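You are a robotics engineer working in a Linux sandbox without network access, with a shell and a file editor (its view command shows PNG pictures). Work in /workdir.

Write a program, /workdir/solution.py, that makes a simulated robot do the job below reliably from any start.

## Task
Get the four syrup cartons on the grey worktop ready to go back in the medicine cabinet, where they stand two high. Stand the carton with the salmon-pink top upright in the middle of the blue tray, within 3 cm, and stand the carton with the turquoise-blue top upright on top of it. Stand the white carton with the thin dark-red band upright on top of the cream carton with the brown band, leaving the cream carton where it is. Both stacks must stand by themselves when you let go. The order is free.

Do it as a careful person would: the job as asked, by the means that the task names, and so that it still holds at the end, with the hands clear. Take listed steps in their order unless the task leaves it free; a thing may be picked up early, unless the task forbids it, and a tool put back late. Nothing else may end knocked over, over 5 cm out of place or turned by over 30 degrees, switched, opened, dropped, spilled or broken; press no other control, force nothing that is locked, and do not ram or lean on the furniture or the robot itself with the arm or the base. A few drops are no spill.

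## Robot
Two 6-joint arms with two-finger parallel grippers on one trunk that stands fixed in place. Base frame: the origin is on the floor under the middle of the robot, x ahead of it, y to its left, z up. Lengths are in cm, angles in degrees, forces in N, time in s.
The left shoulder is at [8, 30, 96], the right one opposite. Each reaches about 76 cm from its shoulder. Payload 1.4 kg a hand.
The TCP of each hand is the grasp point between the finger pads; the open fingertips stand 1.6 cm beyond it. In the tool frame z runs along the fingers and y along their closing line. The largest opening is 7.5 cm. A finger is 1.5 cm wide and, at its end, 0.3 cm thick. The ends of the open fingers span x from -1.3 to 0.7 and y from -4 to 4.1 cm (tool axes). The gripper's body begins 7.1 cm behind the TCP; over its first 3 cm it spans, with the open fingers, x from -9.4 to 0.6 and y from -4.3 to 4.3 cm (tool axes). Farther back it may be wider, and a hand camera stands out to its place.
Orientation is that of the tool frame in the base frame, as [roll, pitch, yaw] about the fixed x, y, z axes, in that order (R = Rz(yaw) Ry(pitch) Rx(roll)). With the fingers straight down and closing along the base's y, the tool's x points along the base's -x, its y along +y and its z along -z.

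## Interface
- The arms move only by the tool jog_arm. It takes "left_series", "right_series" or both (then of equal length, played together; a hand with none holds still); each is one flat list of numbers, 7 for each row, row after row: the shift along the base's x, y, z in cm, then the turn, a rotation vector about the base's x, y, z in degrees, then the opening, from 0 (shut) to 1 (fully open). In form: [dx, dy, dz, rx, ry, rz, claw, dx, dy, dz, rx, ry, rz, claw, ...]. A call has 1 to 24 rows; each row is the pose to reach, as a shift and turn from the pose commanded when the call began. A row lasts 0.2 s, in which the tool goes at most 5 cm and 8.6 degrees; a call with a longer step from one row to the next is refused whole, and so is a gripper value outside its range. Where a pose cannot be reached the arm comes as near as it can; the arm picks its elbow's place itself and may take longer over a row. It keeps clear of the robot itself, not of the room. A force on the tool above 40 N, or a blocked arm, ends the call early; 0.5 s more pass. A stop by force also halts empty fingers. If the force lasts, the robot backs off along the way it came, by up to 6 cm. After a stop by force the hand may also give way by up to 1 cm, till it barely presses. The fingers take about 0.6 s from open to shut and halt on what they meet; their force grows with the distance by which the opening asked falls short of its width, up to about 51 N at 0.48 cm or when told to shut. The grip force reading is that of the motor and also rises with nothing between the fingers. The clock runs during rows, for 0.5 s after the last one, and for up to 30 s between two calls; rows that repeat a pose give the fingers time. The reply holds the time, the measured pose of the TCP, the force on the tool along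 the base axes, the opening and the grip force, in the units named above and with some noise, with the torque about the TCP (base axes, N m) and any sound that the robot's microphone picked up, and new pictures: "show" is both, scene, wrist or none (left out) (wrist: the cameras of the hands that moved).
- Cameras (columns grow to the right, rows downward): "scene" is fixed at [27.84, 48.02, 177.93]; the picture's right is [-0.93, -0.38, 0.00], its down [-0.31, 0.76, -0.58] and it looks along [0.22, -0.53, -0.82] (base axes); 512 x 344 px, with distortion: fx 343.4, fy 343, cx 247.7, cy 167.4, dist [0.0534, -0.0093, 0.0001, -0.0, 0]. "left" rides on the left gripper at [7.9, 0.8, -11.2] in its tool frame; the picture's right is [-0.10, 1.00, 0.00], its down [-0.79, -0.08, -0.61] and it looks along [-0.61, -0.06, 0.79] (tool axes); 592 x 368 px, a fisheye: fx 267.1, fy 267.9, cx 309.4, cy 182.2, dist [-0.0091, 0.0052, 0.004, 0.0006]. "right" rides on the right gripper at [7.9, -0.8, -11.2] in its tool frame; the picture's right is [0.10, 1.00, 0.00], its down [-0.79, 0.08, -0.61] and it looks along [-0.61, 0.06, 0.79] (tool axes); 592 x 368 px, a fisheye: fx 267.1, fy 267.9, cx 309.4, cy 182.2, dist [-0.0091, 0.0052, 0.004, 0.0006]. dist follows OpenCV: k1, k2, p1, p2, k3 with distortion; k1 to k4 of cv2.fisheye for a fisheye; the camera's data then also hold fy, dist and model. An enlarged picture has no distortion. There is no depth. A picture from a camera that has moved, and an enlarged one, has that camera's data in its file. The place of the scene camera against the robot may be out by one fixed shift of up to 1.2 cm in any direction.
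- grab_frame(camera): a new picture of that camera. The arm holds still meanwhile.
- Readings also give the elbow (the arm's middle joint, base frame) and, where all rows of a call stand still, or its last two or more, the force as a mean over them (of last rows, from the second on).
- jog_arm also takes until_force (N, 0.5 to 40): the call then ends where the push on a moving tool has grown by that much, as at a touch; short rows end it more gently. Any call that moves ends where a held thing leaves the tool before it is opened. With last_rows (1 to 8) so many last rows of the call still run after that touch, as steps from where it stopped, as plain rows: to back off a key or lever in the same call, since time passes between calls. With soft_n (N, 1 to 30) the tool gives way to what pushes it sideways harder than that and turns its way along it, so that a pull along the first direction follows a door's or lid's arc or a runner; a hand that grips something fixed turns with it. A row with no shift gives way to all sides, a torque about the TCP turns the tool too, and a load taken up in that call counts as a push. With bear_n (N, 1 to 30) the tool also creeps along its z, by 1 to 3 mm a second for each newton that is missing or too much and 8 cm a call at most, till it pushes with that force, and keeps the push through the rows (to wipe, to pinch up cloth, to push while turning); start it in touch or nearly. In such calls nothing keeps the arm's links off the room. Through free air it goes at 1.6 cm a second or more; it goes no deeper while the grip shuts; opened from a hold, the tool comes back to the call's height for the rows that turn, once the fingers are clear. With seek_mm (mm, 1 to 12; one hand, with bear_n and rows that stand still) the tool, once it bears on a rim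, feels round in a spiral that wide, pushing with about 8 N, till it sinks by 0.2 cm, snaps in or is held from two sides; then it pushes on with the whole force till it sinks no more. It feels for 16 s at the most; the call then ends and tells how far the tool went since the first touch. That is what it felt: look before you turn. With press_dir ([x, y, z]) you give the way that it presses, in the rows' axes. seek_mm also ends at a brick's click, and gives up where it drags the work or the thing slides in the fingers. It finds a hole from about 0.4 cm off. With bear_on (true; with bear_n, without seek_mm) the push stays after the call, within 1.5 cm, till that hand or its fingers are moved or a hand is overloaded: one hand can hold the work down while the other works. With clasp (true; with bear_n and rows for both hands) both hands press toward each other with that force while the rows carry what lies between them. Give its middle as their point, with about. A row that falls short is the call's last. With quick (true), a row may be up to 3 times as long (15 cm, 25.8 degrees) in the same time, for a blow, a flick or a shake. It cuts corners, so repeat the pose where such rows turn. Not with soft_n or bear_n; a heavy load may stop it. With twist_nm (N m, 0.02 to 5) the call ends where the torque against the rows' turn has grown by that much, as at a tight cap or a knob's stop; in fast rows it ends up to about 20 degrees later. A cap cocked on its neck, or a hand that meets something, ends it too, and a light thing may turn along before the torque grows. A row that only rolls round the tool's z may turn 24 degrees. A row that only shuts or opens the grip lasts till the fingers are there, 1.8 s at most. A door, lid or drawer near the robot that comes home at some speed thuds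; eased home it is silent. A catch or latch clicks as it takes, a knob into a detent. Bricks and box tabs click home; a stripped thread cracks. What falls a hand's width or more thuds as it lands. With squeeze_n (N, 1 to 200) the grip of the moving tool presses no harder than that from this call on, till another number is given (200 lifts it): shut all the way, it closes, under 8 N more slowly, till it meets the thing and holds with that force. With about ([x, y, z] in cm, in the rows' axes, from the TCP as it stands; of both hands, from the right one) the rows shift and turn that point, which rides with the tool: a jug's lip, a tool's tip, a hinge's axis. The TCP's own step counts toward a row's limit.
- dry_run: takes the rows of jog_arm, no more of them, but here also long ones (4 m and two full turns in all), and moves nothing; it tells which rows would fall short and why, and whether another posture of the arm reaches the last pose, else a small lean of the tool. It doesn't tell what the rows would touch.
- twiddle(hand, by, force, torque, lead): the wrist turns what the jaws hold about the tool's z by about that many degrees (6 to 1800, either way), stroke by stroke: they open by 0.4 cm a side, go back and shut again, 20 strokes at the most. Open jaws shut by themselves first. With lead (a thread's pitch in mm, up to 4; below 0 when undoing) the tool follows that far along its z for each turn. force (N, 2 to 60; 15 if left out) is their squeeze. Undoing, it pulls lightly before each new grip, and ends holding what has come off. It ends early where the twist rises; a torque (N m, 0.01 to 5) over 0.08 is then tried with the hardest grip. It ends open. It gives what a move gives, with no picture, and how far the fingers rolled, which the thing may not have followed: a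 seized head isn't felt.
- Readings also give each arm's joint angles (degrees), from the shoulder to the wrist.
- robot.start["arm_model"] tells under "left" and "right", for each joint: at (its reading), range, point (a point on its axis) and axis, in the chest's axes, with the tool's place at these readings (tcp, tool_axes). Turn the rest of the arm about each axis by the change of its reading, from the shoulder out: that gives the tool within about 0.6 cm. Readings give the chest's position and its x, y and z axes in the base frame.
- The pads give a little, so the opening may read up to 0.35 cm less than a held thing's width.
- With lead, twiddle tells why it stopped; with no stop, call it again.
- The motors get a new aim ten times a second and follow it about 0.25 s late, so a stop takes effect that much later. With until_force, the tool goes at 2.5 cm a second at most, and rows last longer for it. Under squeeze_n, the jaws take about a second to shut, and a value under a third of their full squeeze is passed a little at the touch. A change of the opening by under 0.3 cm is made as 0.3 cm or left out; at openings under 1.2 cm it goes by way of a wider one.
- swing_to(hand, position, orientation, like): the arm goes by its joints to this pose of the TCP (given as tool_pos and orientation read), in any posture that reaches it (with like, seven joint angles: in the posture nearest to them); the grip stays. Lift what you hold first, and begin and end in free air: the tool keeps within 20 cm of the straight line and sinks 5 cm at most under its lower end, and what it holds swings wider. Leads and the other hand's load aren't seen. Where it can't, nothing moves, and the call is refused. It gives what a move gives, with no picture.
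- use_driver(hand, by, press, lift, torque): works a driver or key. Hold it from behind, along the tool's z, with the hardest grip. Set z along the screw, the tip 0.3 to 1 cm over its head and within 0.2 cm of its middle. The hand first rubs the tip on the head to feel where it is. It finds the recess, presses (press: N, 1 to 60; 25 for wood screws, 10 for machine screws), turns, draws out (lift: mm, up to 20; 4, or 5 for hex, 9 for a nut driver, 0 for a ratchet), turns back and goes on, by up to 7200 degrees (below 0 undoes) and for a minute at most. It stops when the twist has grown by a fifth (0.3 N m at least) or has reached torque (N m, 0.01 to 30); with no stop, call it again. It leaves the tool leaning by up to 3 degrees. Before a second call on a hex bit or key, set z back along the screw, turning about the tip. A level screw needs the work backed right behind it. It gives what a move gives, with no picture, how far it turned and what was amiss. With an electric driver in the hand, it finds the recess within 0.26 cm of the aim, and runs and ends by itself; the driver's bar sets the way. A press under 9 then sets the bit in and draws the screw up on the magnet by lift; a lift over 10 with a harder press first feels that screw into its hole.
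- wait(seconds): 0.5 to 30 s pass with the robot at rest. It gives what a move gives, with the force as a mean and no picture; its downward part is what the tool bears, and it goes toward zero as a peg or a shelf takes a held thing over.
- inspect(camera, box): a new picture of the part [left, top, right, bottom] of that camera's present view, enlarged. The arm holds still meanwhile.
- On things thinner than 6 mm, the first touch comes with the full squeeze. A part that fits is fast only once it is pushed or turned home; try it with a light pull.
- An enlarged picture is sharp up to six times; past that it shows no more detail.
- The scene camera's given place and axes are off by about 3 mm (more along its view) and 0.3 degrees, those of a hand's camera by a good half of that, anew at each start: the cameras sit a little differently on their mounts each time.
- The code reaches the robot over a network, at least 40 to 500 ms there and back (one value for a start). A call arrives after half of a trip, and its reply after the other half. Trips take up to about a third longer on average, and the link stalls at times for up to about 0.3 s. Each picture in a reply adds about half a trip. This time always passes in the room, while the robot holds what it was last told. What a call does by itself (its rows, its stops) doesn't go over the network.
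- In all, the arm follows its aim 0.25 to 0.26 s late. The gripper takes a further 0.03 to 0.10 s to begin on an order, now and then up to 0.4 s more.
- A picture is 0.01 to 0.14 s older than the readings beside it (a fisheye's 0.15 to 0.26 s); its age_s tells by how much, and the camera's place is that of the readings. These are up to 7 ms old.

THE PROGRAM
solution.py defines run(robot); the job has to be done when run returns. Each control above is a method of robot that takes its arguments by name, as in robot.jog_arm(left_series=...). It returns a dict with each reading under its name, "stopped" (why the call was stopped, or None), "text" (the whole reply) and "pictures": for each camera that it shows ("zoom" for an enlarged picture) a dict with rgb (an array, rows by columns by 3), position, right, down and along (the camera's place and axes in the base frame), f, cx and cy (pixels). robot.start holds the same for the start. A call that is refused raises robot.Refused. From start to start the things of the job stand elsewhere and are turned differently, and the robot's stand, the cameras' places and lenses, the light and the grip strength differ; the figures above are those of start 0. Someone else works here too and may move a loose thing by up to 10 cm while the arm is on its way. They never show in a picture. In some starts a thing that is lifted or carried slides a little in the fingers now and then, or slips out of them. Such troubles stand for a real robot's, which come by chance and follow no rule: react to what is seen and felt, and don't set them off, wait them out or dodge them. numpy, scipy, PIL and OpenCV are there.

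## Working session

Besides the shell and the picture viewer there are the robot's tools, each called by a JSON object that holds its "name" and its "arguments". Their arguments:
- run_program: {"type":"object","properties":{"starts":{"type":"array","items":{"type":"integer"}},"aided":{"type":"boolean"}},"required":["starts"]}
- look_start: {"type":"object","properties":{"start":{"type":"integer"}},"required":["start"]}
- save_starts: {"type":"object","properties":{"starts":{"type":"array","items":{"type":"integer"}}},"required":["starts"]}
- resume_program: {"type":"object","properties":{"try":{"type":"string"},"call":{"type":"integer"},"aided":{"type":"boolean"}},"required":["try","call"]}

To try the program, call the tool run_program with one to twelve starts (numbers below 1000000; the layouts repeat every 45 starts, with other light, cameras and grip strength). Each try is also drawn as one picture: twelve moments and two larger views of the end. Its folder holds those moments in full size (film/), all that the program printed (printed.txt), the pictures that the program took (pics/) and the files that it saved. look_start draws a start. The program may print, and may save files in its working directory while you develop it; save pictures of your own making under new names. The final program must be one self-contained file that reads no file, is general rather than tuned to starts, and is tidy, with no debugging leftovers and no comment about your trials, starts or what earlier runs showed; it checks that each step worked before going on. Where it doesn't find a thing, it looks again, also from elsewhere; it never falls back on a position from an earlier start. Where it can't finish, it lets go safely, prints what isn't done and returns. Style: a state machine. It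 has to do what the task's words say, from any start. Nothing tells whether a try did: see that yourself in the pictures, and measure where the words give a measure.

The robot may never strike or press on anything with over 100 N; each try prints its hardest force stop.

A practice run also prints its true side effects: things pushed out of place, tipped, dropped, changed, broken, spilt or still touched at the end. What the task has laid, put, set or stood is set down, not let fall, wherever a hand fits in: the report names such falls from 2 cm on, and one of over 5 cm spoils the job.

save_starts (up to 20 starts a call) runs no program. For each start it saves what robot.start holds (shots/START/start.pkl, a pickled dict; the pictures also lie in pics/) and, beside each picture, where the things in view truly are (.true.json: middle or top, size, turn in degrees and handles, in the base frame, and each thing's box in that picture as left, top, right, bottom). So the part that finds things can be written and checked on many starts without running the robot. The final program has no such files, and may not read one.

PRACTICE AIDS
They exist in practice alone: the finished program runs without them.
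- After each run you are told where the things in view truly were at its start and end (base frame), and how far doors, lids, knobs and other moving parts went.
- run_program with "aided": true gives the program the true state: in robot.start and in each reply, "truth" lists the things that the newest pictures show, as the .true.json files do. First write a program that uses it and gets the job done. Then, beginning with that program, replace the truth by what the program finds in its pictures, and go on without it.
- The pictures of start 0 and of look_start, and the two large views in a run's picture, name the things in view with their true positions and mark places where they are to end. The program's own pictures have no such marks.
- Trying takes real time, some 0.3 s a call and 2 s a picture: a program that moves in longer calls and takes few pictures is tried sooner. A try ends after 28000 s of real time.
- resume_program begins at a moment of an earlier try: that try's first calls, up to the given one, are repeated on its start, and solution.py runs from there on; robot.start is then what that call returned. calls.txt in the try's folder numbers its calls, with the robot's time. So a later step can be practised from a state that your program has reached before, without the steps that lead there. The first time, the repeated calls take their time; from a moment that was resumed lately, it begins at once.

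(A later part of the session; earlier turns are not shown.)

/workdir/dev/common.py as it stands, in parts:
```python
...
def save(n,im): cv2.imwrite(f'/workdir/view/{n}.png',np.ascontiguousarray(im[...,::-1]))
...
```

{"name": "run_program", "arguments": {"starts": [1012,1013,1014,1015,1016,1017,1018,1019,1020,1021,1022,1023]}}

```text
start 1012: the program ran to its end; ended at 197 s after 137 calls; force stops 0; side effects: none; picture: runs/032_start1012/film.png
truly, at the start (base frame, cm): vitamin C syrup carton middle [57.9, -7.7, 92.7], turned 43.0 degrees; blue stock tray top [76.4, -8.3, 87.3], turned 3.0 degrees; multivitamin carton middle [53.9, -26.1, 92.5], turned -61.0 degrees; allergy syrup carton middle [56.7, 10.9, 92.3], turned -126.0 degrees; cough syrup carton middle [48.2, -2.6, 92.3], turned -31.0 degrees; top supply chest drawer middle [59.2, -10.0, 74.4], slid to 0.0 (shut 0.0, open 44.5); second supply chest drawer middle [59.2, -10.0, 60.9], slid to 0.0 (shut 0.0, open 44.5)
truly, at the end (base frame, cm): vitamin C syrup carton middle [75.4, -8.3, 93.1], turned 17.0 degrees; blue stock tray top [76.4, -8.3, 87.3], turned 3.0 degrees; multivitamin carton middle [75.3, -8.1, 104.3], turned -73.0 degrees; allergy syrup carton middle [48.2, -2.7, 103.0], turned -121.0 degrees; cough syrup carton middle [48.2, -2.6, 92.3], turned -32.0 degrees
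truly, parts that move: top supply chest drawer slides from 0 (shut) to 445 (open) mm: 0 at the start, 0 to 0 on the way, 0 at the end; second supply chest drawer slides from 0 (shut) to 445 (open) mm: 0 at the start, 0 to 0 on the way, 0 at the end
Both stacks stand.

start 1013: the program ran to its end; ended at 199 s after 142 calls; force stops 0; side effects: none; picture: runs/032_start1013/film.png
truly, at the start (base frame, cm): vitamin C syrup carton middle [52.1, -26.0, 92.7], turned 175.0 degrees; blue stock tray top [80.0, -27.6, 87.3], turned -166.0 degrees; multivitamin carton middle [59.7, -36.4, 92.5], turned -65.0 degrees; allergy syrup carton middle [53.9, 9.7, 92.3], turned 172.0 degrees; cough syrup carton middle [62.9, -14.1, 92.3], turned 165.0 degrees; top supply chest drawer middle [69.2, -10.0, 74.4], slid to 0.0 (shut 0.0, open 44.5); blue stock tray middle [80.0, -27.6, 89.5], turned -166.0 degrees
truly, at the end (base frame, cm): vitamin C syrup carton middle [78.5, -27.7, 93.1], turned -178.0 degrees; blue stock tray top [80.0, -27.6, 87.3], turned -166.0 degrees; multivitamin carton middle [78.4, -27.8, 104.3], turned -88.0 degrees; allergy syrup carton middle [63.2, -14.1, 103.0], turned 74.0 degrees; cough syrup carton middle [62.9, -14.1, 92.3], turned 165.0 degrees
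truly, parts that move: top supply chest drawer slides from 0 (shut) to 445 (open) mm: 0 at the start, 0 to 0 on the way, 0 at the end; second supply chest drawer slides from 0 (shut) to 445 (open) mm: 0 at the start, 0 to 0 on the way, 0 at the end
Both stacks stand.

start 1014: the program ran to its end; ended at 181 s after 140 calls; force stops 0; side effects: none; picture: runs/032_start1014/film.png
truly, at the start (base frame, cm): vitamin C syrup carton middle [67.0, -21.0, 92.7], turned -151.0 degrees; blue stock tray top [72.4, 0.5, 87.3], turned 170.0 degrees; multivitamin carton middle [51.1, -26.1, 92.5], turned -20.0 degrees; allergy syrup carton middle [53.0, 15.4, 92.3], turned -4.0 degrees; cough syrup carton middle [56.7, -3.7, 92.3], turned -84.0 degrees; blue stock tray middle [72.4, 0.5, 89.5], turned 170.0 degrees
truly, at the end (base frame, cm): vitamin C syrup carton middle [71.9, 0.6, 93.1], turned 169.0 degrees; blue stock tray top [72.5, 0.5, 87.3], turned 170.0 degrees; multivitamin carton middle [71.7, 0.3, 104.3], turned 37.0 degrees; allergy syrup carton middle [57.1, -4.1, 103.0], turned -22.0 degrees; cough syrup carton middle [56.7, -3.7, 92.3], turned -84.0 degrees
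truly, parts that move: top supply chest drawer slides from 0 (shut) to 445 (open) mm: 0 at the start, 0 to 0 on the way, 0 at the end; second supply chest drawer slides from 0 (shut) to 445 (open) mm: 0 at the start, 0 to 0 on the way, 0 at the end
Both stacks stand.

start 1015: the program ran to its end; ended at 216 s after 147 calls; force stops 0; side effects: none; picture: runs/032_start1015/film.png
truly, at the start (base frame, cm): vitamin C syrup carton middle [43.6, -17.5, 92.7], turned 166.0 degrees; blue stock tray top [77.2, -3.8, 87.3], turned -173.0 degrees; multivitamin carton middle [63.5, -25.6, 92.5], turned 76.0 degrees; allergy syrup carton middle [68.3, 19.5, 92.3], turned -165.0 degrees; cough syrup carton middle [53.3, -10.5, 92.3], turned 35.0 degrees; top supply chest drawer middle [54.2, -5.0, 74.4], slid to 0.0 (shut 0.0, open 44.5); second supply chest drawer middle [54.2, -5.0, 60.9], slid to 0.0 (shut 0.0, open 44.5)
truly, at the end (base frame, cm): vitamin C syrup carton middle [76.4, -4.2, 93.1], turned -160.0 degrees; blue stock tray top [77.2, -3.8, 87.3], turned -173.0 degrees; multivitamin carton middle [76.3, -4.4, 104.3], turned 110.0 degrees; allergy syrup carton middle [53.4, -10.6, 103.0], turned 125.0 degrees; cough syrup carton middle [53.3, -10.5, 92.3], turned 35.0 degrees
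truly, parts that move: top supply chest drawer slides from 0 (shut) to 445 (open) mm: 0 at the start, 0 to 0 on the way, 0 at the end; second supply chest drawer slides from 0 (shut) to 445 (open) mm: 0 at the start, 0 to 0 on the way, 0 at the end
Both stacks stand.

start 1016: the program ran to its end; ended at 182 s after 136 calls; force stops 0; side effects: none; picture: runs/032_start1016/film.png
truly, at the start (base frame, cm): vitamin C syrup carton middle [48.9, -17.1, 92.7], turned 150.0 degrees; blue stock tray top [73.7, 0.5, 87.3], turned 32.0 degrees; multivitamin carton middle [52.6, -32.8, 92.5], turned 108.0 degrees; allergy syrup carton middle [44.4, 6.5, 92.3], turned 126.0 degrees; cough syrup carton middle [48.4, -7.0, 92.3], turned 90.0 degrees; top supply chest drawer middle [64.2, -5.0, 74.4], slid to 0.0 (shut 0.0, open 44.5); second supply chest drawer middle [64.2, -5.0, 60.9], slid to 0.0 (shut 0.0, open 44.5)
truly, at the end (base frame, cm): vitamin C syrup carton middle [71.9, 0.2, 93.1], turned 115.0 degrees; blue stock tray top [73.7, 0.5, 87.3], turned 32.0 degrees; multivitamin carton middle [71.5, 0.1, 104.3], turned 115.0 degrees; allergy syrup carton middle [48.6, -6.9, 103.0], turned 90.0 degrees; cough syrup carton middle [48.4, -7.0, 92.3], turned 90.0 degrees
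truly, parts that move: top supply chest drawer slides from 0 (shut) to 445 (open) mm: 0 at the start, 0 to 0 on the way, 0 at the end; second supply chest drawer slides from 0 (shut) to 445 (open) mm: 0 at the start, 0 to 0 on the way, 0 at the end
Both stacks stand.

start 1017: the program ran to its end; ended at 200 s after 140 calls; force stops 0; side effects: none; picture: runs/032_start1017/film.png
truly, at the start (base frame, cm): vitamin C syrup carton middle [46.1, -8.0, 92.7], turned 152.0 degrees; blue stock tray top [65.5, 5.1, 87.3], turned 173.0 degrees; multivitamin carton middle [45.4, -20.1, 92.5], turned -143.0 degrees; allergy syrup carton middle [46.0, 17.4, 92.3], turned -134.0 degrees; cough syrup carton middle [44.5, 4.5, 92.3], turned -92.0 degrees; blue stock tray middle [65.5, 5.1, 89.5], turned 173.0 degrees; top supply chest drawer middle [64.2, -5.0, 74.4], slid to 0.0 (shut 0.0, open 44.5); second supply chest drawer middle [64.2, -5.0, 60.9], slid to 0.0 (shut 0.0, open 44.5)
truly, at the end (base frame, cm): vitamin C syrup carton middle [66.2, 4.7, 93.1], turned 158.0 degrees; blue stock tray top [65.5, 5.1, 87.3], turned 173.0 degrees; multivitamin carton middle [66.9, 4.4, 104.3], turned -112.0 degrees; allergy syrup carton middle [44.5, 4.4, 103.0], turned -93.0 degrees; cough syrup carton middle [44.5, 4.5, 92.3], turned -92.0 degrees
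truly, parts that move: top supply chest drawer slides from 0 (shut) to 445 (open) mm: 0 at the start, 0 to 0 on the way, 0 at the end; second supply chest drawer slides from 0 (shut) to 445 (open) mm: 0 at the start, 0 to 0 on the way, 0 at the end
Both stacks stand.

start 1018: the program ran to its end; ended at 275 s after 179 calls; force stops 0; side effects: none; picture: runs/032_start1018/film.png
truly, at the start (base frame, cm): vitamin C syrup carton middle [54.7, -7.3, 92.7], turned 57.0 degrees; blue stock tray top [79.1, -7.7, 87.3], turned -150.0 degrees; multivitamin carton middle [51.9, -15.9, 92.5], turned -7.0 degrees; allergy syrup carton middle [47.2, 21.9, 92.3], turned 119.0 degrees; cough syrup carton middle [44.4, -8.0, 92.3], turned -136.0 degrees; top supply chest drawer middle [64.2, -5.0, 74.4], slid to 0.0 (shut 0.0, open 44.5); second supply chest drawer middle [64.2, -5.0, 60.9], slid to 0.0 (shut 0.0, open 44.5)
truly, at the end (base frame, cm): vitamin C syrup carton middle [77.7, -8.4, 93.1], turned 16.0 degrees; blue stock tray top [79.1, -7.7, 87.3], turned -150.0 degrees; multivitamin carton middle [77.4, -8.2, 104.3], turned -74.0 degrees; allergy syrup carton middle [44.6, -7.9, 103.0], turned 134.0 degrees; cough syrup carton middle [44.4, -8.0, 92.3], turned -136.0 degrees
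truly, parts that move: top supply chest drawer slides from 0 (shut) to 445 (open) mm: 0 at the start, 0 to 0 on the way, 0 at the end; second supply chest drawer slides from 0 (shut) to 445 (open) mm: 0 at the start, 0 to 0 on the way, 0 at the end
Both stacks stand.

start 1019: the program ran to its end; ended at 233 s after 171 calls; force stops 0; side effects: none; picture: runs/032_start1019/film.png
truly, at the start (base frame, cm): vitamin C syrup carton middle [39.8, -18.2, 92.7], turned 104.0 degrees; blue stock tray top [70.8, -22.9, 87.3], turned 91.0 degrees; multivitamin carton middle [42.4, -32.3, 92.5], turned -42.0 degrees; allergy syrup carton middle [41.6, -7.1, 92.3], turned 69.0 degrees; cough syrup carton middle [47.3, -19.6, 92.3], turned -91.0 degrees; top supply chest drawer middle [59.2, -10.0, 74.4], slid to 0.0 (shut 0.0, open 44.5); blue stock tray middle [70.8, -22.9, 89.5], turned 91.0 degrees
truly, at the end (base frame, cm): vitamin C syrup carton middle [71.4, -22.9, 93.1], turned 96.0 degrees; blue stock tray top [71.1, -22.9, 87.3], turned 91.0 degrees; multivitamin carton middle [70.9, -22.8, 104.3], turned 6.0 degrees; allergy syrup carton middle [47.4, -19.6, 103.0], turned -1.0 degrees; cough syrup carton middle [47.3, -19.6, 92.3], turned -91.0 degrees
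truly, parts that move: top supply chest drawer slides from 0 (shut) to 445 (open) mm: 0 at the start, 0 to 0 on the way, 0 at the end; second supply chest drawer slides from 0 (shut) to 445 (open) mm: 0 at the start, 0 to 0 on the way, 0 at the end
Setback: the right arm stopped: stopped in row 8 (right hand): the held thing left the tool; the commanded pose is now the measured one.
Setback: the turquoise carton didn't touch down where it should.
Both stacks stand.

start 1020: the program ran to its end; ended at 173 s after 137 calls; force stops 0; side effects: none; picture: runs/032_start1020/film.png
truly, at the start (base frame, cm): vitamin C syrup carton middle [50.7, -2.3, 92.7], turned -5.0 degrees; blue stock tray top [79.9, 6.2, 87.3], turned 154.0 degrees; multivitamin carton middle [53.1, -13.9, 92.5], turned 37.0 degrees; allergy syrup carton middle [52.9, 19.7, 92.3], turned 155.0 degrees; cough syrup carton middle [44.7, 12.8, 92.3], turned -33.0 degrees; top supply chest drawer middle [64.2, -5.0, 74.4], slid to 0.0 (shut 0.0, open 44.5); second supply chest drawer middle [64.2, -5.0, 60.9], slid to 0.0 (shut 0.0, open 44.5)
truly, at the end (base frame, cm): vitamin C syrup carton middle [78.2, 6.7, 93.1], turned -18.0 degrees; blue stock tray top [79.9, 6.2, 87.3], turned 154.0 degrees; multivitamin carton middle [77.9, 7.0, 104.3], turned 72.0 degrees; allergy syrup carton middle [44.8, 12.7, 103.0], turned 147.0 degrees; cough syrup carton middle [44.7, 12.8, 92.3], turned -33.0 degrees
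truly, parts that move: top supply chest drawer slides from 0 (shut) to 445 (open) mm: 0 at the start, 0 to 0 on the way, 0 at the end; second supply chest drawer slides from 0 (shut) to 445 (open) mm: 0 at the start, 0 to 0 on the way, 0 at the end
Both stacks stand.

start 1021: the program ran to its end; ended at 206 s after 145 calls; force stops 0; side effects: none; picture: runs/032_start1021/film.png
truly, at the start (base frame, cm): vitamin C syrup carton middle [57.8, -35.6, 92.7], turned -158.0 degrees; blue stock tray top [77.3, -7.5, 87.3], turned -69.0 degrees; multivitamin carton middle [62.2, -45.9, 92.5], turned -84.0 degrees; allergy syrup carton middle [45.3, -2.7, 92.3], turned 19.0 degrees; cough syrup carton middle [41.4, -11.1, 92.3], turned -25.0 degrees; top supply chest drawer middle [59.2, -20.0, 74.4], slid to 0.0 (shut 0.0, open 44.5); second supply chest drawer middle [59.2, -20.0, 60.9], slid to 0.0 (shut 0.0, open 44.5)
truly, at the end (base frame, cm): vitamin C syrup carton middle [75.5, -7.8, 93.1], turned -162.0 degrees; blue stock tray top [77.3, -7.5, 87.3], turned -69.0 degrees; multivitamin carton middle [75.3, -7.8, 104.3], turned -72.0 degrees; allergy syrup carton middle [41.5, -11.1, 103.0], turned 64.0 degrees; cough syrup carton middle [41.4, -11.1, 92.3], turned -26.0 degrees
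truly, parts that move: top supply chest drawer slides from 0 (shut) to 445 (open) mm: 0 at the start, 0 to 0 on the way, 0 at the end; second supply chest drawer slides from 0 (shut) to 445 (open) mm: 0 at the start, 0 to 0 on the way, 0 at the end
Both stacks stand.

start 1022: the program ran to its end; ended at 254 s after 181 calls; force stops 0; side effects: none; picture: runs/032_start1022/film.png
truly, at the start (base frame, cm): vitamin C syrup carton middle [42.2, -9.4, 92.7], turned 178.0 degrees; blue stock tray top [67.1, -7.1, 87.3], turned 130.0 degrees; multivitamin carton middle [40.2, -26.5, 92.5], turned -159.0 degrees; allergy syrup carton middle [41.6, 17.0, 92.3], turned 79.0 degrees; cough syrup carton middle [40.2, 10.6, 92.3], turned -179.0 degrees; top supply chest drawer middle [59.2, -5.0, 74.4], slid to 0.0 (shut 0.0, open 44.5); dosing cup middle [19.0, -79.0, 82.1], turned -180.0 degrees; blue stock tray middle [67.1, -7.1, 89.5], turned 130.0 degrees
truly, at the end (base frame, cm): vitamin C syrup carton middle [66.1, -7.2, 93.1], turned -160.0 degrees; blue stock tray top [67.2, -7.1, 87.3], turned 129.0 degrees; multivitamin carton middle [66.0, -7.2, 104.3], turned -160.0 degrees; allergy syrup carton middle [40.4, 10.6, 103.0], turned 86.0 degrees; cough syrup carton middle [40.2, 10.6, 92.3], turned -180.0 degrees
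truly, parts that move: top supply chest drawer slides from 0 (shut) to 445 (open) mm: 0 at the start, 0 to 0 on the way, 0 at the end; second supply chest drawer slides from 0 (shut) to 445 (open) mm: 0 at the start, 0 to 0 on the way, 0 at the end
Setback: the right arm stopped: stopped in row 6 (right hand): the held thing left the tool; the commanded pose is now the measured one.
Setback: the turquoise carton didn't touch down where it should.
Both stacks stand.

start 1023: the program ran to its end; ended at 355 s after 205 calls; force stops 0; side effects: none; picture: runs/032_start1023/film.png
truly, at the start (base frame, cm): vitamin C syrup carton middle [55.1, -1.4, 92.7], turned -47.0 degrees; blue stock tray top [81.1, -11.5, 87.3], turned 163.0 degrees; multivitamin carton middle [56.0, -17.9, 92.5], turned 24.0 degrees; allergy syrup carton middle [49.5, 15.6, 92.3], turned 69.0 degrees; cough syrup carton middle [45.2, -1.2, 92.3], turned -116.0 degrees; top supply chest drawer middle [64.2, -5.0, 74.4], slid to 0.0 (shut 0.0, open 44.5); second supply chest drawer middle [64.2, -5.0, 60.9], slid to 0.0 (shut 0.0, open 44.5)
truly, at the end (base frame, cm): vitamin C syrup carton middle [78.9, -11.8, 93.1], turned -77.0 degrees; multivitamin carton middle [78.7, -11.5, 104.3], turned 14.0 degrees; allergy syrup carton middle [45.4, -1.3, 103.0], turned 64.0 degrees; cough syrup carton middle [45.2, -1.2, 92.3], turned -116.0 degrees
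truly, parts that move: top supply chest drawer slides from 0 (shut) to 445 (open) mm: 0 at the start, 0 to 0 on the way, 0 at the end; second supply chest drawer slides from 0 (shut) to 445 (open) mm: 0 at the start, 0 to 0 on the way, 0 at the end
Setback: the right arm stopped: stopped in row 7 (right hand): the held thing left the tool; the commanded pose is now the measured one.
Both stacks stand.
```

{"name": "run_program", "arguments": {"starts": [1024,1025,1026,1027,1028,1029,1030,1031,1032,1033,1034]}}

```text
start 1024: the program ran to its end; ended at 231 s after 147 calls; force stops 0; side effects: none; picture: runs/033_start1024/film.png
truly, at the start (base frame, cm): vitamin C syrup carton middle [50.0, -21.5, 92.7], turned -162.0 degrees; blue stock tray top [79.2, -23.7, 87.3], turned 92.0 degrees; multivitamin carton middle [59.6, -33.7, 92.5], turned -28.0 degrees; allergy syrup carton middle [52.3, -8.2, 92.3], turned -177.0 degrees; cough syrup carton middle [62.7, -3.8, 92.3], turned 52.0 degrees
truly, at the end (base frame, cm): vitamin C syrup carton middle [77.7, -23.9, 93.1], turned -175.0 degrees; blue stock tray top [79.2, -23.7, 87.3], turned 92.0 degrees; multivitamin carton middle [77.1, -23.9, 104.3], turned 4.0 degrees; allergy syrup carton middle [62.9, -3.7, 103.0], turned -128.0 degrees; cough syrup carton middle [62.7, -3.8, 92.3], turned 52.0 degrees
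truly, parts that move: top supply chest drawer slides from 0 (shut) to 445 (open) mm: 0 at the start, 0 to 0 on the way, 0 at the end; second supply chest drawer slides from 0 (shut) to 445 (open) mm: 0 at the start, 0 to 0 on the way, 0 at the end
Both stacks stand.

start 1025: the program ran to its end; ended at 175 s after 149 calls; force stops 0; side effects: none; picture: runs/033_start1025/film.png
truly, at the start (base frame, cm): vitamin C syrup carton middle [55.6, -18.1, 92.7], turned 92.0 degrees; blue stock tray top [77.6, -10.9, 87.3], turned -4.0 degrees; multivitamin carton middle [53.3, -31.3, 92.5], turned 42.0 degrees; allergy syrup carton middle [55.2, 17.9, 92.3], turned -73.0 degrees; cough syrup carton middle [56.2, -11.2, 92.3], turned -160.0 degrees; top supply chest drawer middle [69.2, -5.0, 74.4], slid to 0.0 (shut 0.0, open 44.5); blue stock tray middle [77.6, -10.9, 89.5], turned -4.0 degrees
truly, at the end (base frame, cm): vitamin C syrup carton middle [78.2, -10.7, 93.1], turned 105.0 degrees; blue stock tray top [77.6, -10.9, 87.3], turned -4.0 degrees; multivitamin carton middle [78.2, -10.6, 104.3], turned 15.0 degrees; allergy syrup carton middle [56.5, -11.2, 103.0], turned -70.0 degrees; cough syrup carton middle [56.2, -11.2, 92.3], turned -160.0 degrees
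truly, parts that move: top supply chest drawer slides from 0 (shut) to 445 (open) mm: 0 at the start, 0 to 0 on the way, 0 at the end; second supply chest drawer slides from 0 (shut) to 445 (open) mm: 0 at the start, 0 to 0 on the way, 0 at the end
Both stacks stand.

start 1026: the program ran to its end; ended at 383 s after 237 calls; force stops 0; side effects: none; picture: runs/033_start1026/film.png
truly, at the start (base frame, cm): vitamin C syrup carton middle [50.5, -16.7, 92.7], turned 1.0 degrees; blue stock tray top [72.3, -8.1, 87.3], turned 172.0 degrees; multivitamin carton middle [51.8, -32.2, 92.5], turned -146.0 degrees; allergy syrup carton middle [47.4, 1.5, 92.3], turned 164.0 degrees; cough syrup carton middle [53.8, -7.8, 92.3], turned 13.0 degrees; top supply chest drawer middle [64.2, -5.0, 74.4], slid to 0.0 (shut 0.0, open 44.5)
truly, at the end (base frame, cm): vitamin C syrup carton middle [72.7, -8.0, 93.1], turned 17.0 degrees; blue stock tray top [72.3, -8.1, 87.3], turned 172.0 degrees; multivitamin carton middle [72.1, -8.0, 104.3], turned -162.0 degrees; allergy syrup carton middle [54.0, -8.0, 103.0], turned 15.0 degrees; cough syrup carton middle [53.8, -8.0, 92.3], turned 15.0 degrees
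truly, parts that move: top supply chest drawer slides from 0 (shut) to 445 (open) mm: 0 at the start, 0 to 0 on the way, 0 at the end; second supply chest drawer slides from 0 (shut) to 445 (open) mm: 0 at the start, 0 to 0 on the way, 0 at the end
Setback: the left arm stopped: stopped in row 13 (left hand): the held thing left the tool; the commanded pose is now the measured one.
Both stacks stand.

start 1027: the program ran to its end; ended at 178 s after 140 calls; force stops 0; side effects: none; picture: runs/033_start1027/film.png
truly, at the start (base frame, cm): vitamin C syrup carton middle [44.0, -8.7, 92.7], turned 126.0 degrees; blue stock tray top [78.5, -8.6, 87.3], turned 148.0 degrees; multivitamin carton middle [47.7, -29.3, 92.5], turned 158.0 degrees; allergy syrup carton middle [64.7, 17.7, 92.3], turned -110.0 degrees; cough syrup carton middle [44.9, 9.5, 92.3], turned 74.0 degrees; top supply chest drawer middle [64.2, -5.0, 74.4], slid to 0.0 (shut 0.0, open 44.5)
truly, at the end (base frame, cm): vitamin C syrup carton middle [77.1, -9.2, 93.1], turned 94.0 degrees; blue stock tray top [78.5, -8.6, 87.3], turned 148.0 degrees; multivitamin carton middle [76.8, -9.3, 104.3], turned -164.0 degrees; allergy syrup carton middle [45.2, 9.3, 103.0], turned -106.0 degrees; cough syrup carton middle [44.9, 9.5, 92.3], turned 74.0 degrees
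truly, parts that move: top supply chest drawer slides from 0 (shut) to 445 (open) mm: 0 at the start, 0 to 0 on the way, 0 at the end; second supply chest drawer slides from 0 (shut) to 445 (open) mm: 0 at the start, 0 to 0 on the way, 0 at the end
Both stacks stand.

start 1028: the program ran to its end; ended at 188 s after 144 calls; force stops 0; side effects: none; picture: runs/033_start1028/film.png
truly, at the start (base frame, cm): vitamin C syrup carton middle [55.8, -11.9, 92.7], turned -39.0 degrees; blue stock tray top [70.8, 0.5, 87.3], turned -176.0 degrees; multivitamin carton middle [44.6, -19.2, 92.5], turned -26.0 degrees; allergy syrup carton middle [53.3, 11.0, 92.3], turned 108.0 degrees; cough syrup carton middle [46.9, -4.4, 92.3], turned 30.0 degrees; top supply chest drawer middle [54.2, -5.0, 74.4], slid to 0.0 (shut 0.0, open 44.5); blue stock tray middle [70.8, 0.5, 89.5], turned -176.0 degrees; second supply chest drawer middle [54.2, -5.0, 60.9], slid to 0.0 (shut 0.0, open 44.5)
truly, at the end (base frame, cm): vitamin C syrup carton middle [71.3, 0.9, 93.1], turned -76.0 degrees; blue stock tray top [70.9, 0.5, 87.3], turned -176.0 degrees; multivitamin carton middle [71.5, 0.7, 104.3], turned -12.0 degrees; allergy syrup carton middle [47.3, -4.3, 103.0], turned 120.0 degrees; cough syrup carton middle [46.9, -4.4, 92.3], turned 30.0 degrees
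truly, parts that move: top supply chest drawer slides from 0 (shut) to 445 (open) mm: 0 at the start, 0 to 0 on the way, 0 at the end; second supply chest drawer slides from 0 (shut) to 445 (open) mm: 0 at the start, 0 to 0 on the way, 0 at the end
Both stacks stand.

start 1029: the program ran to its end; ended at 194 s after 138 calls; force stops 0; side effects: none; picture: runs/033_start1029/film.png
truly, at the start (base frame, cm): vitamin C syrup carton middle [48.7, -19.8, 92.7], turned -172.0 degrees; blue stock tray top [75.5, -3.6, 87.3], turned 165.0 degrees; multivitamin carton middle [56.9, -27.0, 92.5], turned -17.0 degrees; allergy syrup carton middle [63.0, 17.2, 92.3], turned -174.0 degrees; cough syrup carton middle [44.0, -4.4, 92.3], turned 81.0 degrees; top supply chest drawer middle [64.2, -5.0, 74.4], slid to 0.0 (shut 0.0, open 44.5); blue stock tray middle [75.5, -3.6, 89.5], turned 165.0 degrees; second supply chest drawer middle [64.2, -5.0, 60.9], slid to 0.0 (shut 0.0, open 44.5)
truly, at the end (base frame, cm): vitamin C syrup carton middle [73.8, -4.1, 93.1], turned -158.0 degrees; blue stock tray top [75.5, -3.6, 87.3], turned 165.0 degrees; multivitamin carton middle [74.0, -4.3, 104.3], turned 21.0 degrees; allergy syrup carton middle [44.1, -4.3, 103.0], turned 171.0 degrees; cough syrup carton middle [44.0, -4.4, 92.3], turned 81.0 degrees
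truly, parts that move: top supply chest drawer slides from 0 (shut) to 445 (open) mm: 0 at the start, 0 to 0 on the way, 0 at the end; second supply chest drawer slides from 0 (shut) to 445 (open) mm: 0 at the start, 0 to 0 on the way, 0 at the end
Both stacks stand.

start 1030: the program ran to its end; ended at 166 s after 134 calls; force stops 0; side effects: none; picture: runs/033_start1030/film.png
truly, at the start (base frame, cm): vitamin C syrup carton middle [45.4, -20.9, 92.7], turned 119.0 degrees; blue stock tray top [69.5, -33.6, 87.3], turned -45.0 degrees; multivitamin carton middle [35.2, -49.2, 92.5], turned -166.0 degrees; allergy syrup carton middle [49.8, 1.0, 92.3], turned 8.0 degrees; cough syrup carton middle [39.0, -31.1, 92.3], turned 43.0 degrees
truly, at the end (base frame, cm): vitamin C syrup carton middle [68.0, -33.4, 93.1], turned 87.0 degrees; blue stock tray top [69.6, -33.6, 87.3], turned -45.0 degrees; multivitamin carton middle [67.8, -33.5, 104.3], turned -93.0 degrees; allergy syrup carton middle [39.0, -31.2, 103.0], turned -47.0 degrees; cough syrup carton middle [39.0, -31.1, 92.3], turned 43.0 degrees
truly, parts that move: top supply chest drawer slides from 0 (shut) to 445 (open) mm: 0 at the start, 0 to 0 on the way, 0 at the end; second supply chest drawer slides from 0 (shut) to 445 (open) mm: 0 at the start, 0 to 0 on the way, 0 at the end
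Both stacks stand.

start 1031: the program ran to its end; ended at 277 s after 182 calls; force stops 0; side effects: none; picture: runs/033_start1031/film.png
truly, at the start (base frame, cm): vitamin C syrup carton middle [52.2, -24.7, 92.7], turned -71.0 degrees; blue stock tray top [79.7, -8.7, 87.3], turned -45.0 degrees; multivitamin carton middle [45.2, -31.1, 92.5], turned -152.0 degrees; allergy syrup carton middle [47.7, 12.1, 92.3], turned -48.0 degrees; cough syrup carton middle [46.7, -6.1, 92.3], turned -14.0 degrees; top supply chest drawer middle [64.2, -5.0, 74.4], slid to 0.0 (shut 0.0, open 44.5)
truly, at the end (base frame, cm): vitamin C syrup carton middle [78.4, -9.0, 93.1], turned -98.0 degrees; blue stock tray top [79.7, -8.7, 87.3], turned -45.0 degrees; multivitamin carton middle [78.5, -8.8, 104.3], turned -164.0 degrees; allergy syrup carton middle [46.4, -6.2, 103.0], turned -18.0 degrees; cough syrup carton middle [46.7, -6.1, 92.3], turned -14.0 degrees
truly, parts that move: top supply chest drawer slides from 0 (shut) to 445 (open) mm: 0 at the start, 0 to 0 on the way, 0 at the end; second supply chest drawer slides from 0 (shut) to 445 (open) mm: 0 at the start, 0 to 0 on the way, 0 at the end
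Both stacks stand.

start 1032: the program ran to its end; ended at 212 s after 132 calls; force stops 0; side effects: none; picture: runs/033_start1032/film.png
truly, at the start (base frame, cm): vitamin C syrup carton middle [39.5, -16.2, 92.7], turned -130.0 degrees; blue stock tray top [76.5, -8.3, 87.3], turned -99.0 degrees; multivitamin carton middle [54.3, -27.4, 92.5], turned 29.0 degrees; allergy syrup carton middle [45.5, 15.7, 92.3], turned 173.0 degrees; cough syrup carton middle [48.8, -3.8, 92.3], turned -137.0 degrees; top supply chest drawer middle [59.2, -10.0, 74.4], slid to 0.0 (shut 0.0, open 44.5); second supply chest drawer middle [59.2, -10.0, 60.9], slid to 0.0 (shut 0.0, open 44.5)
truly, at the end (base frame, cm): vitamin C syrup carton middle [75.0, -8.9, 93.1], turned -139.0 degrees; blue stock tray top [76.5, -8.3, 87.3], turned -99.0 degrees; multivitamin carton middle [74.6, -8.8, 104.3], turned 18.0 degrees; allergy syrup carton middle [49.1, -4.1, 103.0], turned 133.0 degrees; cough syrup carton middle [48.8, -3.8, 92.3], turned -137.0 degrees
truly, parts that move: top supply chest drawer slides from 0 (shut) to 445 (open) mm: 0 at the start, 0 to 0 on the way, 0 at the end; second supply chest drawer slides from 0 (shut) to 445 (open) mm: 0 at the start, 0 to 0 on the way, 0 at the end
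Both stacks stand.

start 1033: the program ran to its end; ended at 213 s after 143 calls; force stops 0; side effects: none; picture: runs/033_start1033/film.png
truly, at the start (base frame, cm): vitamin C syrup carton middle [53.8, -18.6, 92.7], turned 48.0 degrees; blue stock tray top [78.1, -2.7, 87.3], turned 66.0 degrees; multivitamin carton middle [48.4, -25.9, 92.5], turned -161.0 degrees; allergy syrup carton middle [53.9, 12.6, 92.3], turned -151.0 degrees; cough syrup carton middle [49.0, -6.3, 92.3], turned 139.0 degrees; top supply chest drawer middle [64.2, -5.0, 74.4], slid to 0.0 (shut 0.0, open 44.5)
truly, at the end (base frame, cm): vitamin C syrup carton middle [76.7, -3.3, 93.1], turned 124.0 degrees; blue stock tray top [78.1, -2.7, 87.3], turned 66.0 degrees; multivitamin carton middle [76.6, -3.1, 104.3], turned -159.0 degrees; allergy syrup carton middle [49.3, -6.3, 103.0], turned -132.0 degrees; cough syrup carton middle [49.0, -6.3, 92.3], turned 139.0 degrees
truly, parts that move: top supply chest drawer slides from 0 (shut) to 445 (open) mm: 0 at the start, 0 to 0 on the way, 0 at the end; second supply chest drawer slides from 0 (shut) to 445 (open) mm: 0 at the start, 0 to 0 on the way, 0 at the end
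Both stacks stand.

start 1034: the program ran to its end; ended at 250 s after 174 calls; force stops 0; side effects: none; picture: runs/033_start1034/film.png
truly, at the start (base frame, cm): vitamin C syrup carton middle [47.8, -16.0, 92.7], turned -159.0 degrees; blue stock tray top [75.4, -7.5, 87.3], turned -90.0 degrees; multivitamin carton middle [45.0, -22.9, 92.5], turned 177.0 degrees; allergy syrup carton middle [56.3, 12.7, 92.3], turned -93.0 degrees; cough syrup carton middle [45.9, -1.2, 92.3], turned 38.0 degrees; top supply chest drawer middle [64.2, -10.0, 74.4], slid to 0.0 (shut 0.0, open 44.5)
truly, at the end (base frame, cm): vitamin C syrup carton middle [74.1, -7.7, 93.1], turned 173.0 degrees; blue stock tray top [75.4, -7.5, 87.3], turned -90.0 degrees; multivitamin carton middle [73.5, -7.8, 104.3], turned -163.0 degrees; allergy syrup carton middle [46.2, -1.4, 103.0], turned -142.0 degrees; cough syrup carton middle [45.9, -1.2, 92.3], turned 38.0 degrees
truly, parts that move: top supply chest drawer slides from 0 (shut) to 445 (open) mm: 0 at the start, 0 to 0 on the way, 0 at the end; second supply chest drawer slides from 0 (shut) to 445 (open) mm: 0 at the start, 0 to 0 on the way, 0 at the end
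Both stacks stand.
```

{"name": "run_program", "arguments": {"starts": [1035,1036,1037,1038,1039,1040,1041,1042,1043,1044]}}

```text
start 1035: the program ran to its end; ended at 179 s after 140 calls; force stops 0; side effects: none; picture: runs/034_start1035/film.png
truly, at the start (base frame, cm): vitamin C syrup carton middle [55.6, -17.0, 92.7], turned -153.0 degrees; blue stock tray top [81.3, -9.5, 87.3], turned -91.0 degrees; multivitamin carton middle [65.0, -26.6, 92.5], turned 149.0 degrees; allergy syrup carton middle [59.7, 12.5, 92.3], turned -118.0 degrees; cough syrup carton middle [49.5, -1.4, 92.3], turned 161.0 degrees; top supply chest drawer middle [69.2, -10.0, 74.4], slid to 0.0 (shut 0.0, open 44.5)
truly, at the end (base frame, cm): vitamin C syrup carton middle [79.6, -9.6, 93.1], turned -176.0 degrees; blue stock tray top [81.3, -9.5, 87.3], turned -91.0 degrees; multivitamin carton middle [79.6, -9.5, 104.3], turned -165.0 degrees; allergy syrup carton middle [49.6, -1.6, 103.0], turned -109.0 degrees; cough syrup carton middle [49.5, -1.4, 92.3], turned 161.0 degrees
truly, parts that move: top supply chest drawer slides from 0 (shut) to 445 (open) mm: 0 at the start, 0 to 0 on the way, 0 at the end; second supply chest drawer slides from 0 (shut) to 445 (open) mm: 0 at the start, 0 to 0 on the way, 0 at the end
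Both stacks stand.

start 1036: the program ran to its end; ended at 186 s after 144 calls; force stops 0; side effects: none; picture: runs/034_start1036/film.png
truly, at the start (base frame, cm): vitamin C syrup carton middle [57.3, -12.4, 92.7], turned 67.0 degrees; blue stock tray top [82.8, -17.7, 87.3], turned 171.0 degrees; multivitamin carton middle [64.7, -36.3, 92.5], turned -48.0 degrees; allergy syrup carton middle [53.8, 16.1, 92.3], turned -104.0 degrees; cough syrup carton middle [59.2, -3.6, 92.3], turned 62.0 degrees; top supply chest drawer middle [64.2, -10.0, 74.4], slid to 0.0 (shut 0.0, open 44.5); second supply chest drawer middle [64.2, -10.0, 60.9], slid to 0.0 (shut 0.0, open 44.5); blue stock tray middle [82.8, -17.7, 89.5], turned 171.0 degrees
truly, at the end (base frame, cm): vitamin C syrup carton middle [81.2, -17.7, 93.1], turned 10.0 degrees; multivitamin carton middle [81.3, -17.8, 104.3], turned 10.0 degrees; allergy syrup carton middle [58.9, -3.6, 103.0], turned -118.0 degrees; cough syrup carton middle [59.2, -3.6, 92.3], turned 62.0 degrees
truly, parts that move: top supply chest drawer slides from 0 (shut) to 445 (open) mm: 0 at the start, 0 to 0 on the way, 0 at the end; second supply chest drawer slides from 0 (shut) to 445 (open) mm: 0 at the start, 0 to 0 on the way, 0 at the end
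Both stacks stand.

start 1037: the program ran to its end; ended at 212 s after 135 calls; force stops 0; side effects: none; picture: runs/034_start1037/film.png
truly, at the start (base frame, cm): vitamin C syrup carton middle [54.4, -8.5, 92.7], turned -132.0 degrees; blue stock tray top [76.9, 2.3, 87.3], turned 21.0 degrees; multivitamin carton middle [65.7, -21.8, 92.5], turned -180.0 degrees; allergy syrup carton middle [55.0, 13.0, 92.3], turned -69.0 degrees; cough syrup carton middle [56.9, 5.6, 92.3], turned -79.0 degrees; top supply chest drawer middle [74.2, -5.0, 74.4], slid to 0.0 (shut 0.0, open 44.5)
truly, at the end (base frame, cm): vitamin C syrup carton middle [75.2, 2.2, 93.1], turned -154.0 degrees; multivitamin carton middle [75.0, 2.1, 104.3], turned -155.0 degrees; allergy syrup carton middle [57.0, 5.5, 103.0], turned -2.0 degrees; cough syrup carton middle [56.9, 5.6, 92.3], turned -79.0 degrees
truly, parts that move: top supply chest drawer slides from 0 (shut) to 445 (open) mm: 0 at the start, 0 to 0 on the way, 0 at the end; second supply chest drawer slides from 0 (shut) to 445 (open) mm: 0 at the start, 0 to 0 on the way, 0 at the end
Both stacks stand.

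start 1038: the program ran to its end; ended at 214 s after 145 calls; force stops 0; side effects: none; picture: runs/034_start1038/film.png
truly, at the start (base frame, cm): vitamin C syrup carton middle [38.4, -14.6, 92.7], turned 92.0 degrees; blue stock tray top [66.3, 10.2, 87.3], turned -40.0 degrees; multivitamin carton middle [46.5, -23.8, 92.5], turned 173.0 degrees; allergy syrup carton middle [39.1, 8.1, 92.3], turned -88.0 degrees; cough syrup carton middle [45.7, 4.3, 92.3], turned 1.0 degrees; blue stock tray middle [66.3, 10.2, 89.5], turned -40.0 degrees; top supply chest drawer middle [59.2, -5.0, 74.4], slid to 0.0 (shut 0.0, open 44.5)
truly, at the end (base frame, cm): vitamin C syrup carton middle [66.8, 10.4, 93.1], turned 163.0 degrees; blue stock tray top [66.4, 10.2, 87.3], turned -40.0 degrees; multivitamin carton middle [66.8, 10.4, 104.3], turned -146.0 degrees; allergy syrup carton middle [45.8, 4.4, 103.0], turned -89.0 degrees; cough syrup carton middle [45.7, 4.3, 92.3], turned 1.0 degrees
truly, parts that move: top supply chest drawer slides from 0 (shut) to 445 (open) mm: 0 at the start, 0 to 0 on the way, 0 at the end; second supply chest drawer slides from 0 (shut) to 445 (open) mm: 0 at the start, 0 to 0 on the way, 0 at the end
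Both stacks stand.

start 1039: the program ran to its end; ended at 236 s after 143 calls; force stops 0; side effects: none; picture: runs/034_start1039/film.png
truly, at the start (base frame, cm): vitamin C syrup carton middle [50.7, -9.7, 92.7], turned -164.0 degrees; blue stock tray top [77.6, -2.0, 87.3], turned 101.0 degrees; multivitamin carton middle [56.8, -30.3, 92.5], turned -76.0 degrees; allergy syrup carton middle [53.3, 9.6, 92.3], turned 150.0 degrees; cough syrup carton middle [53.9, -0.2, 92.3], turned -1.0 degrees; top supply chest drawer middle [69.2, -10.0, 74.4], slid to 0.0 (shut 0.0, open 44.5); second supply chest drawer middle [69.2, -10.0, 60.9], slid to 0.0 (shut 0.0, open 44.5)
truly, at the end (base frame, cm): vitamin C syrup carton middle [76.4, -2.4, 93.1], turned -171.0 degrees; blue stock tray top [77.6, -2.0, 87.3], turned 101.0 degrees; multivitamin carton middle [76.1, -2.3, 104.3], turned -69.0 degrees; allergy syrup carton middle [54.0, -0.5, 103.0], turned 179.0 degrees; cough syrup carton middle [53.9, -0.2, 92.3], turned -1.0 degrees
truly, parts that move: top supply chest drawer slides from 0 (shut) to 445 (open) mm: 0 at the start, 0 to 0 on the way, 0 at the end; second supply chest drawer slides from 0 (shut) to 445 (open) mm: 0 at the start, 0 to 0 on the way, 0 at the end
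Both stacks stand.

start 1040: the program ran to its end; ended at 172 s after 135 calls; force stops 0; side effects: none; picture: runs/034_start1040/film.png
truly, at the start (base frame, cm): vitamin C syrup carton middle [51.7, -23.4, 92.7], turned 73.0 degrees; blue stock tray top [79.6, -13.5, 87.3], turned -153.0 degrees; multivitamin carton middle [54.8, -34.1, 92.5], turned 129.0 degrees; allergy syrup carton middle [66.1, 9.5, 92.3], turned 138.0 degrees; cough syrup carton middle [50.3, 0.7, 92.3], turned -18.0 degrees; top supply chest drawer middle [59.2, -10.0, 74.4], slid to 0.0 (shut 0.0, open 44.5); second supply chest drawer middle [59.2, -10.0, 60.9], slid to 0.0 (shut 0.0, open 44.5)
truly, at the end (base frame, cm): vitamin C syrup carton middle [78.3, -14.0, 93.1], turned 103.0 degrees; blue stock tray top [79.6, -13.5, 87.3], turned -153.0 degrees; multivitamin carton middle [78.1, -13.9, 104.3], turned 102.0 degrees; allergy syrup carton middle [50.4, 0.4, 103.0], turned 161.0 degrees; cough syrup carton middle [50.3, 0.7, 92.3], turned -18.0 degrees
truly, parts that move: top supply chest drawer slides from 0 (shut) to 445 (open) mm: 0 at the start, 0 to 0 on the way, 0 at the end; second supply chest drawer slides from 0 (shut) to 445 (open) mm: 0 at the start, 0 to 0 on the way, 0 at the end
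Both stacks stand.

start 1041: the program ran to its end; ended at 220 s after 140 calls; force stops 0; side effects: none; picture: runs/034_start1041/film.png
truly, at the start (base frame, cm): vitamin C syrup carton middle [57.5, -4.4, 92.7], turned -89.0 degrees; blue stock tray top [76.3, -5.2, 87.3], turned 12.0 degrees; multivitamin carton middle [50.4, -23.3, 92.5], turned -7.0 degrees; allergy syrup carton middle [44.2, 11.5, 92.3], turned 88.0 degrees; cough syrup carton middle [47.2, 0.4, 92.3], turned 136.0 degrees; top supply chest drawer middle [64.2, -5.0, 74.4], slid to 0.0 (shut 0.0, open 44.5)
truly, at the end (base frame, cm): vitamin C syrup carton middle [75.8, -5.0, 93.1], turned -160.0 degrees; blue stock tray top [76.3, -5.2, 87.3], turned 12.0 degrees; multivitamin carton middle [75.4, -5.1, 104.3], turned 20.0 degrees; allergy syrup carton middle [47.2, 0.1, 103.0], turned 45.0 degrees; cough syrup carton middle [47.2, 0.4, 92.3], turned 136.0 degrees
truly, parts that move: top supply chest drawer slides from 0 (shut) to 445 (open) mm: 0 at the start, 0 to 0 on the way, 0 at the end; second supply chest drawer slides from 0 (shut) to 445 (open) mm: 0 at the start, 0 to 0 on the way, 0 at the end
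Both stacks stand.

start 1042: the program ran to its end; ended at 214 s after 140 calls; force stops 0; side effects: none; picture: runs/034_start1042/film.png
truly, at the start (base frame, cm): vitamin C syrup carton middle [51.3, -20.1, 92.7], turned -38.0 degrees; blue stock tray top [75.3, -12.1, 87.3], turned -169.0 degrees; multivitamin carton middle [45.0, -30.0, 92.5], turned 128.0 degrees; allergy syrup carton middle [55.6, 19.8, 92.3], turned -104.0 degrees; cough syrup carton middle [53.2, -1.3, 92.3], turned 172.0 degrees; top supply chest drawer middle [54.2, -5.0, 74.4], slid to 0.0 (shut 0.0, open 44.5); second supply chest drawer middle [54.2, -5.0, 60.9], slid to 0.0 (shut 0.0, open 44.5)
truly, at the end (base frame, cm): vitamin C syrup carton middle [75.7, -12.0, 93.1], turned 15.0 degrees; blue stock tray top [75.3, -12.1, 87.3], turned -169.0 degrees; multivitamin carton middle [75.4, -12.0, 104.3], turned 105.0 degrees; allergy syrup carton middle [53.1, -1.4, 103.0], turned -97.0 degrees; cough syrup carton middle [53.2, -1.3, 92.3], turned 172.0 degrees
truly, parts that move: top supply chest drawer slides from 0 (shut) to 445 (open) mm: 0 at the start, 0 to 0 on the way, 0 at the end; second supply chest drawer slides from 0 (shut) to 445 (open) mm: 0 at the start, 0 to 0 on the way, 0 at the end
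Both stacks stand.

start 1043: the program ran to its end; ended at 194 s after 153 calls; force stops 0; side effects: none; picture: runs/034_start1043/film.png
truly, at the start (base frame, cm): vitamin C syrup carton middle [46.9, -19.9, 92.7], turned 71.0 degrees; blue stock tray top [69.7, -22.4, 87.3], turned 152.0 degrees; multivitamin carton middle [50.4, -26.4, 92.5], turned -3.0 degrees; allergy syrup carton middle [64.4, 1.5, 92.3], turned -170.0 degrees; cough syrup carton middle [46.0, -10.9, 92.3], turned 50.0 degrees; blue stock tray middle [69.7, -22.4, 89.5], turned 152.0 degrees; top supply chest drawer middle [64.2, -5.0, 74.4], slid to 0.0 (shut 0.0, open 44.5)
truly, at the end (base frame, cm): vitamin C syrup carton middle [69.4, -22.2, 93.1], turned 74.0 degrees; blue stock tray top [69.7, -22.4, 87.3], turned 152.0 degrees; multivitamin carton middle [69.6, -22.1, 104.3], turned 6.0 degrees; allergy syrup carton middle [46.2, -11.0, 103.0], turned -131.0 degrees; cough syrup carton middle [46.0, -10.9, 92.3], turned 50.0 degrees
truly, parts that move: top supply chest drawer slides from 0 (shut) to 445 (open) mm: 0 at the start, 0 to 0 on the way, 0 at the end; second supply chest drawer slides from 0 (shut) to 445 (open) mm: 0 at the start, 0 to 0 on the way, 0 at the end
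Both stacks stand.

start 1044: the program ran to its end; ended at 189 s after 138 calls; force stops 0; side effects: none; picture: runs/034_start1044/film.png
truly, at the start (base frame, cm): vitamin C syrup carton middle [44.4, -3.6, 92.7], turned -179.0 degrees; blue stock tray top [80.0, -10.4, 87.3], turned -169.0 degrees; multivitamin carton middle [57.4, -27.5, 92.5], turned -178.0 degrees; allergy syrup carton middle [51.1, 13.4, 92.3], turned 119.0 degrees; cough syrup carton middle [62.7, -7.6, 92.3], turned -90.0 degrees; top supply chest drawer middle [59.2, -5.0, 74.4], slid to 0.0 (shut 0.0, open 44.5)
truly, at the end (base frame, cm): vitamin C syrup carton middle [78.5, -10.7, 93.1], turned -165.0 degrees; multivitamin carton middle [77.9, -10.7, 104.3], turned -165.0 degrees; allergy syrup carton middle [63.1, -7.3, 103.0], turned 90.0 degrees; cough syrup carton middle [62.7, -7.6, 92.3], turned -90.0 degrees
truly, parts that move: top supply chest drawer slides from 0 (shut) to 445 (open) mm: 0 at the start, 0 to 0 on the way, 0 at the end; second supply chest drawer slides from 0 (shut) to 445 (open) mm: 0 at the start, 0 to 0 on the way, 0 at the end
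Both stacks stand.
```

```bash
cd /workdir; cmp solution.py dev/final_v1.py && echo unchanged; grep -l -E 'left the tool|slipped' runs/03[1-4]_*/printed.txt | tr '\n' ' '; python -c "
from PIL import Image
runs=['034_start%d'%s for s in range(1035,1045)]+['033_start1026','032_start1023']
W=Image.new('RGB',(4*400,3*268))
for i,r in enumerate(runs): W.paste(Image.open(f'runs/{r}/film.png').crop((960,400,1280,600)).resize((400,268)),((i%4)*400,(i//4)*268))
W.save('view/ends.png')"
```

```text
unchanged
runs/031_start1001/printed.txt runs/031_start1005/printed.txt runs/031_start1010/printed.txt runs/032_start1019/printed.txt runs/032_start1022/printed.txt runs/032_start1023/printed.txt runs/033_start1026/printed.txt 
```

View /workdir/view/ends.png

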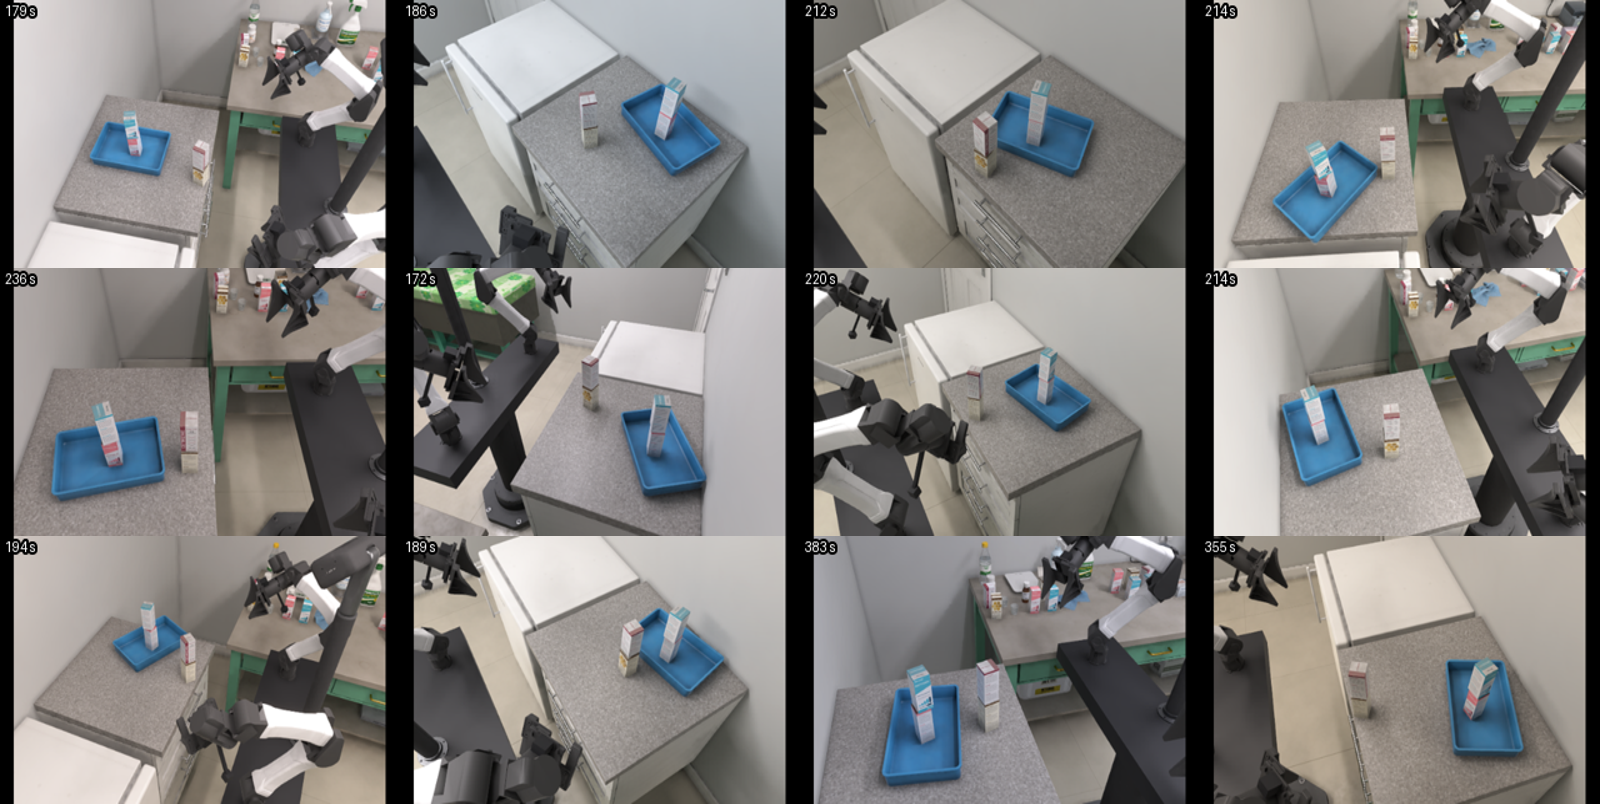

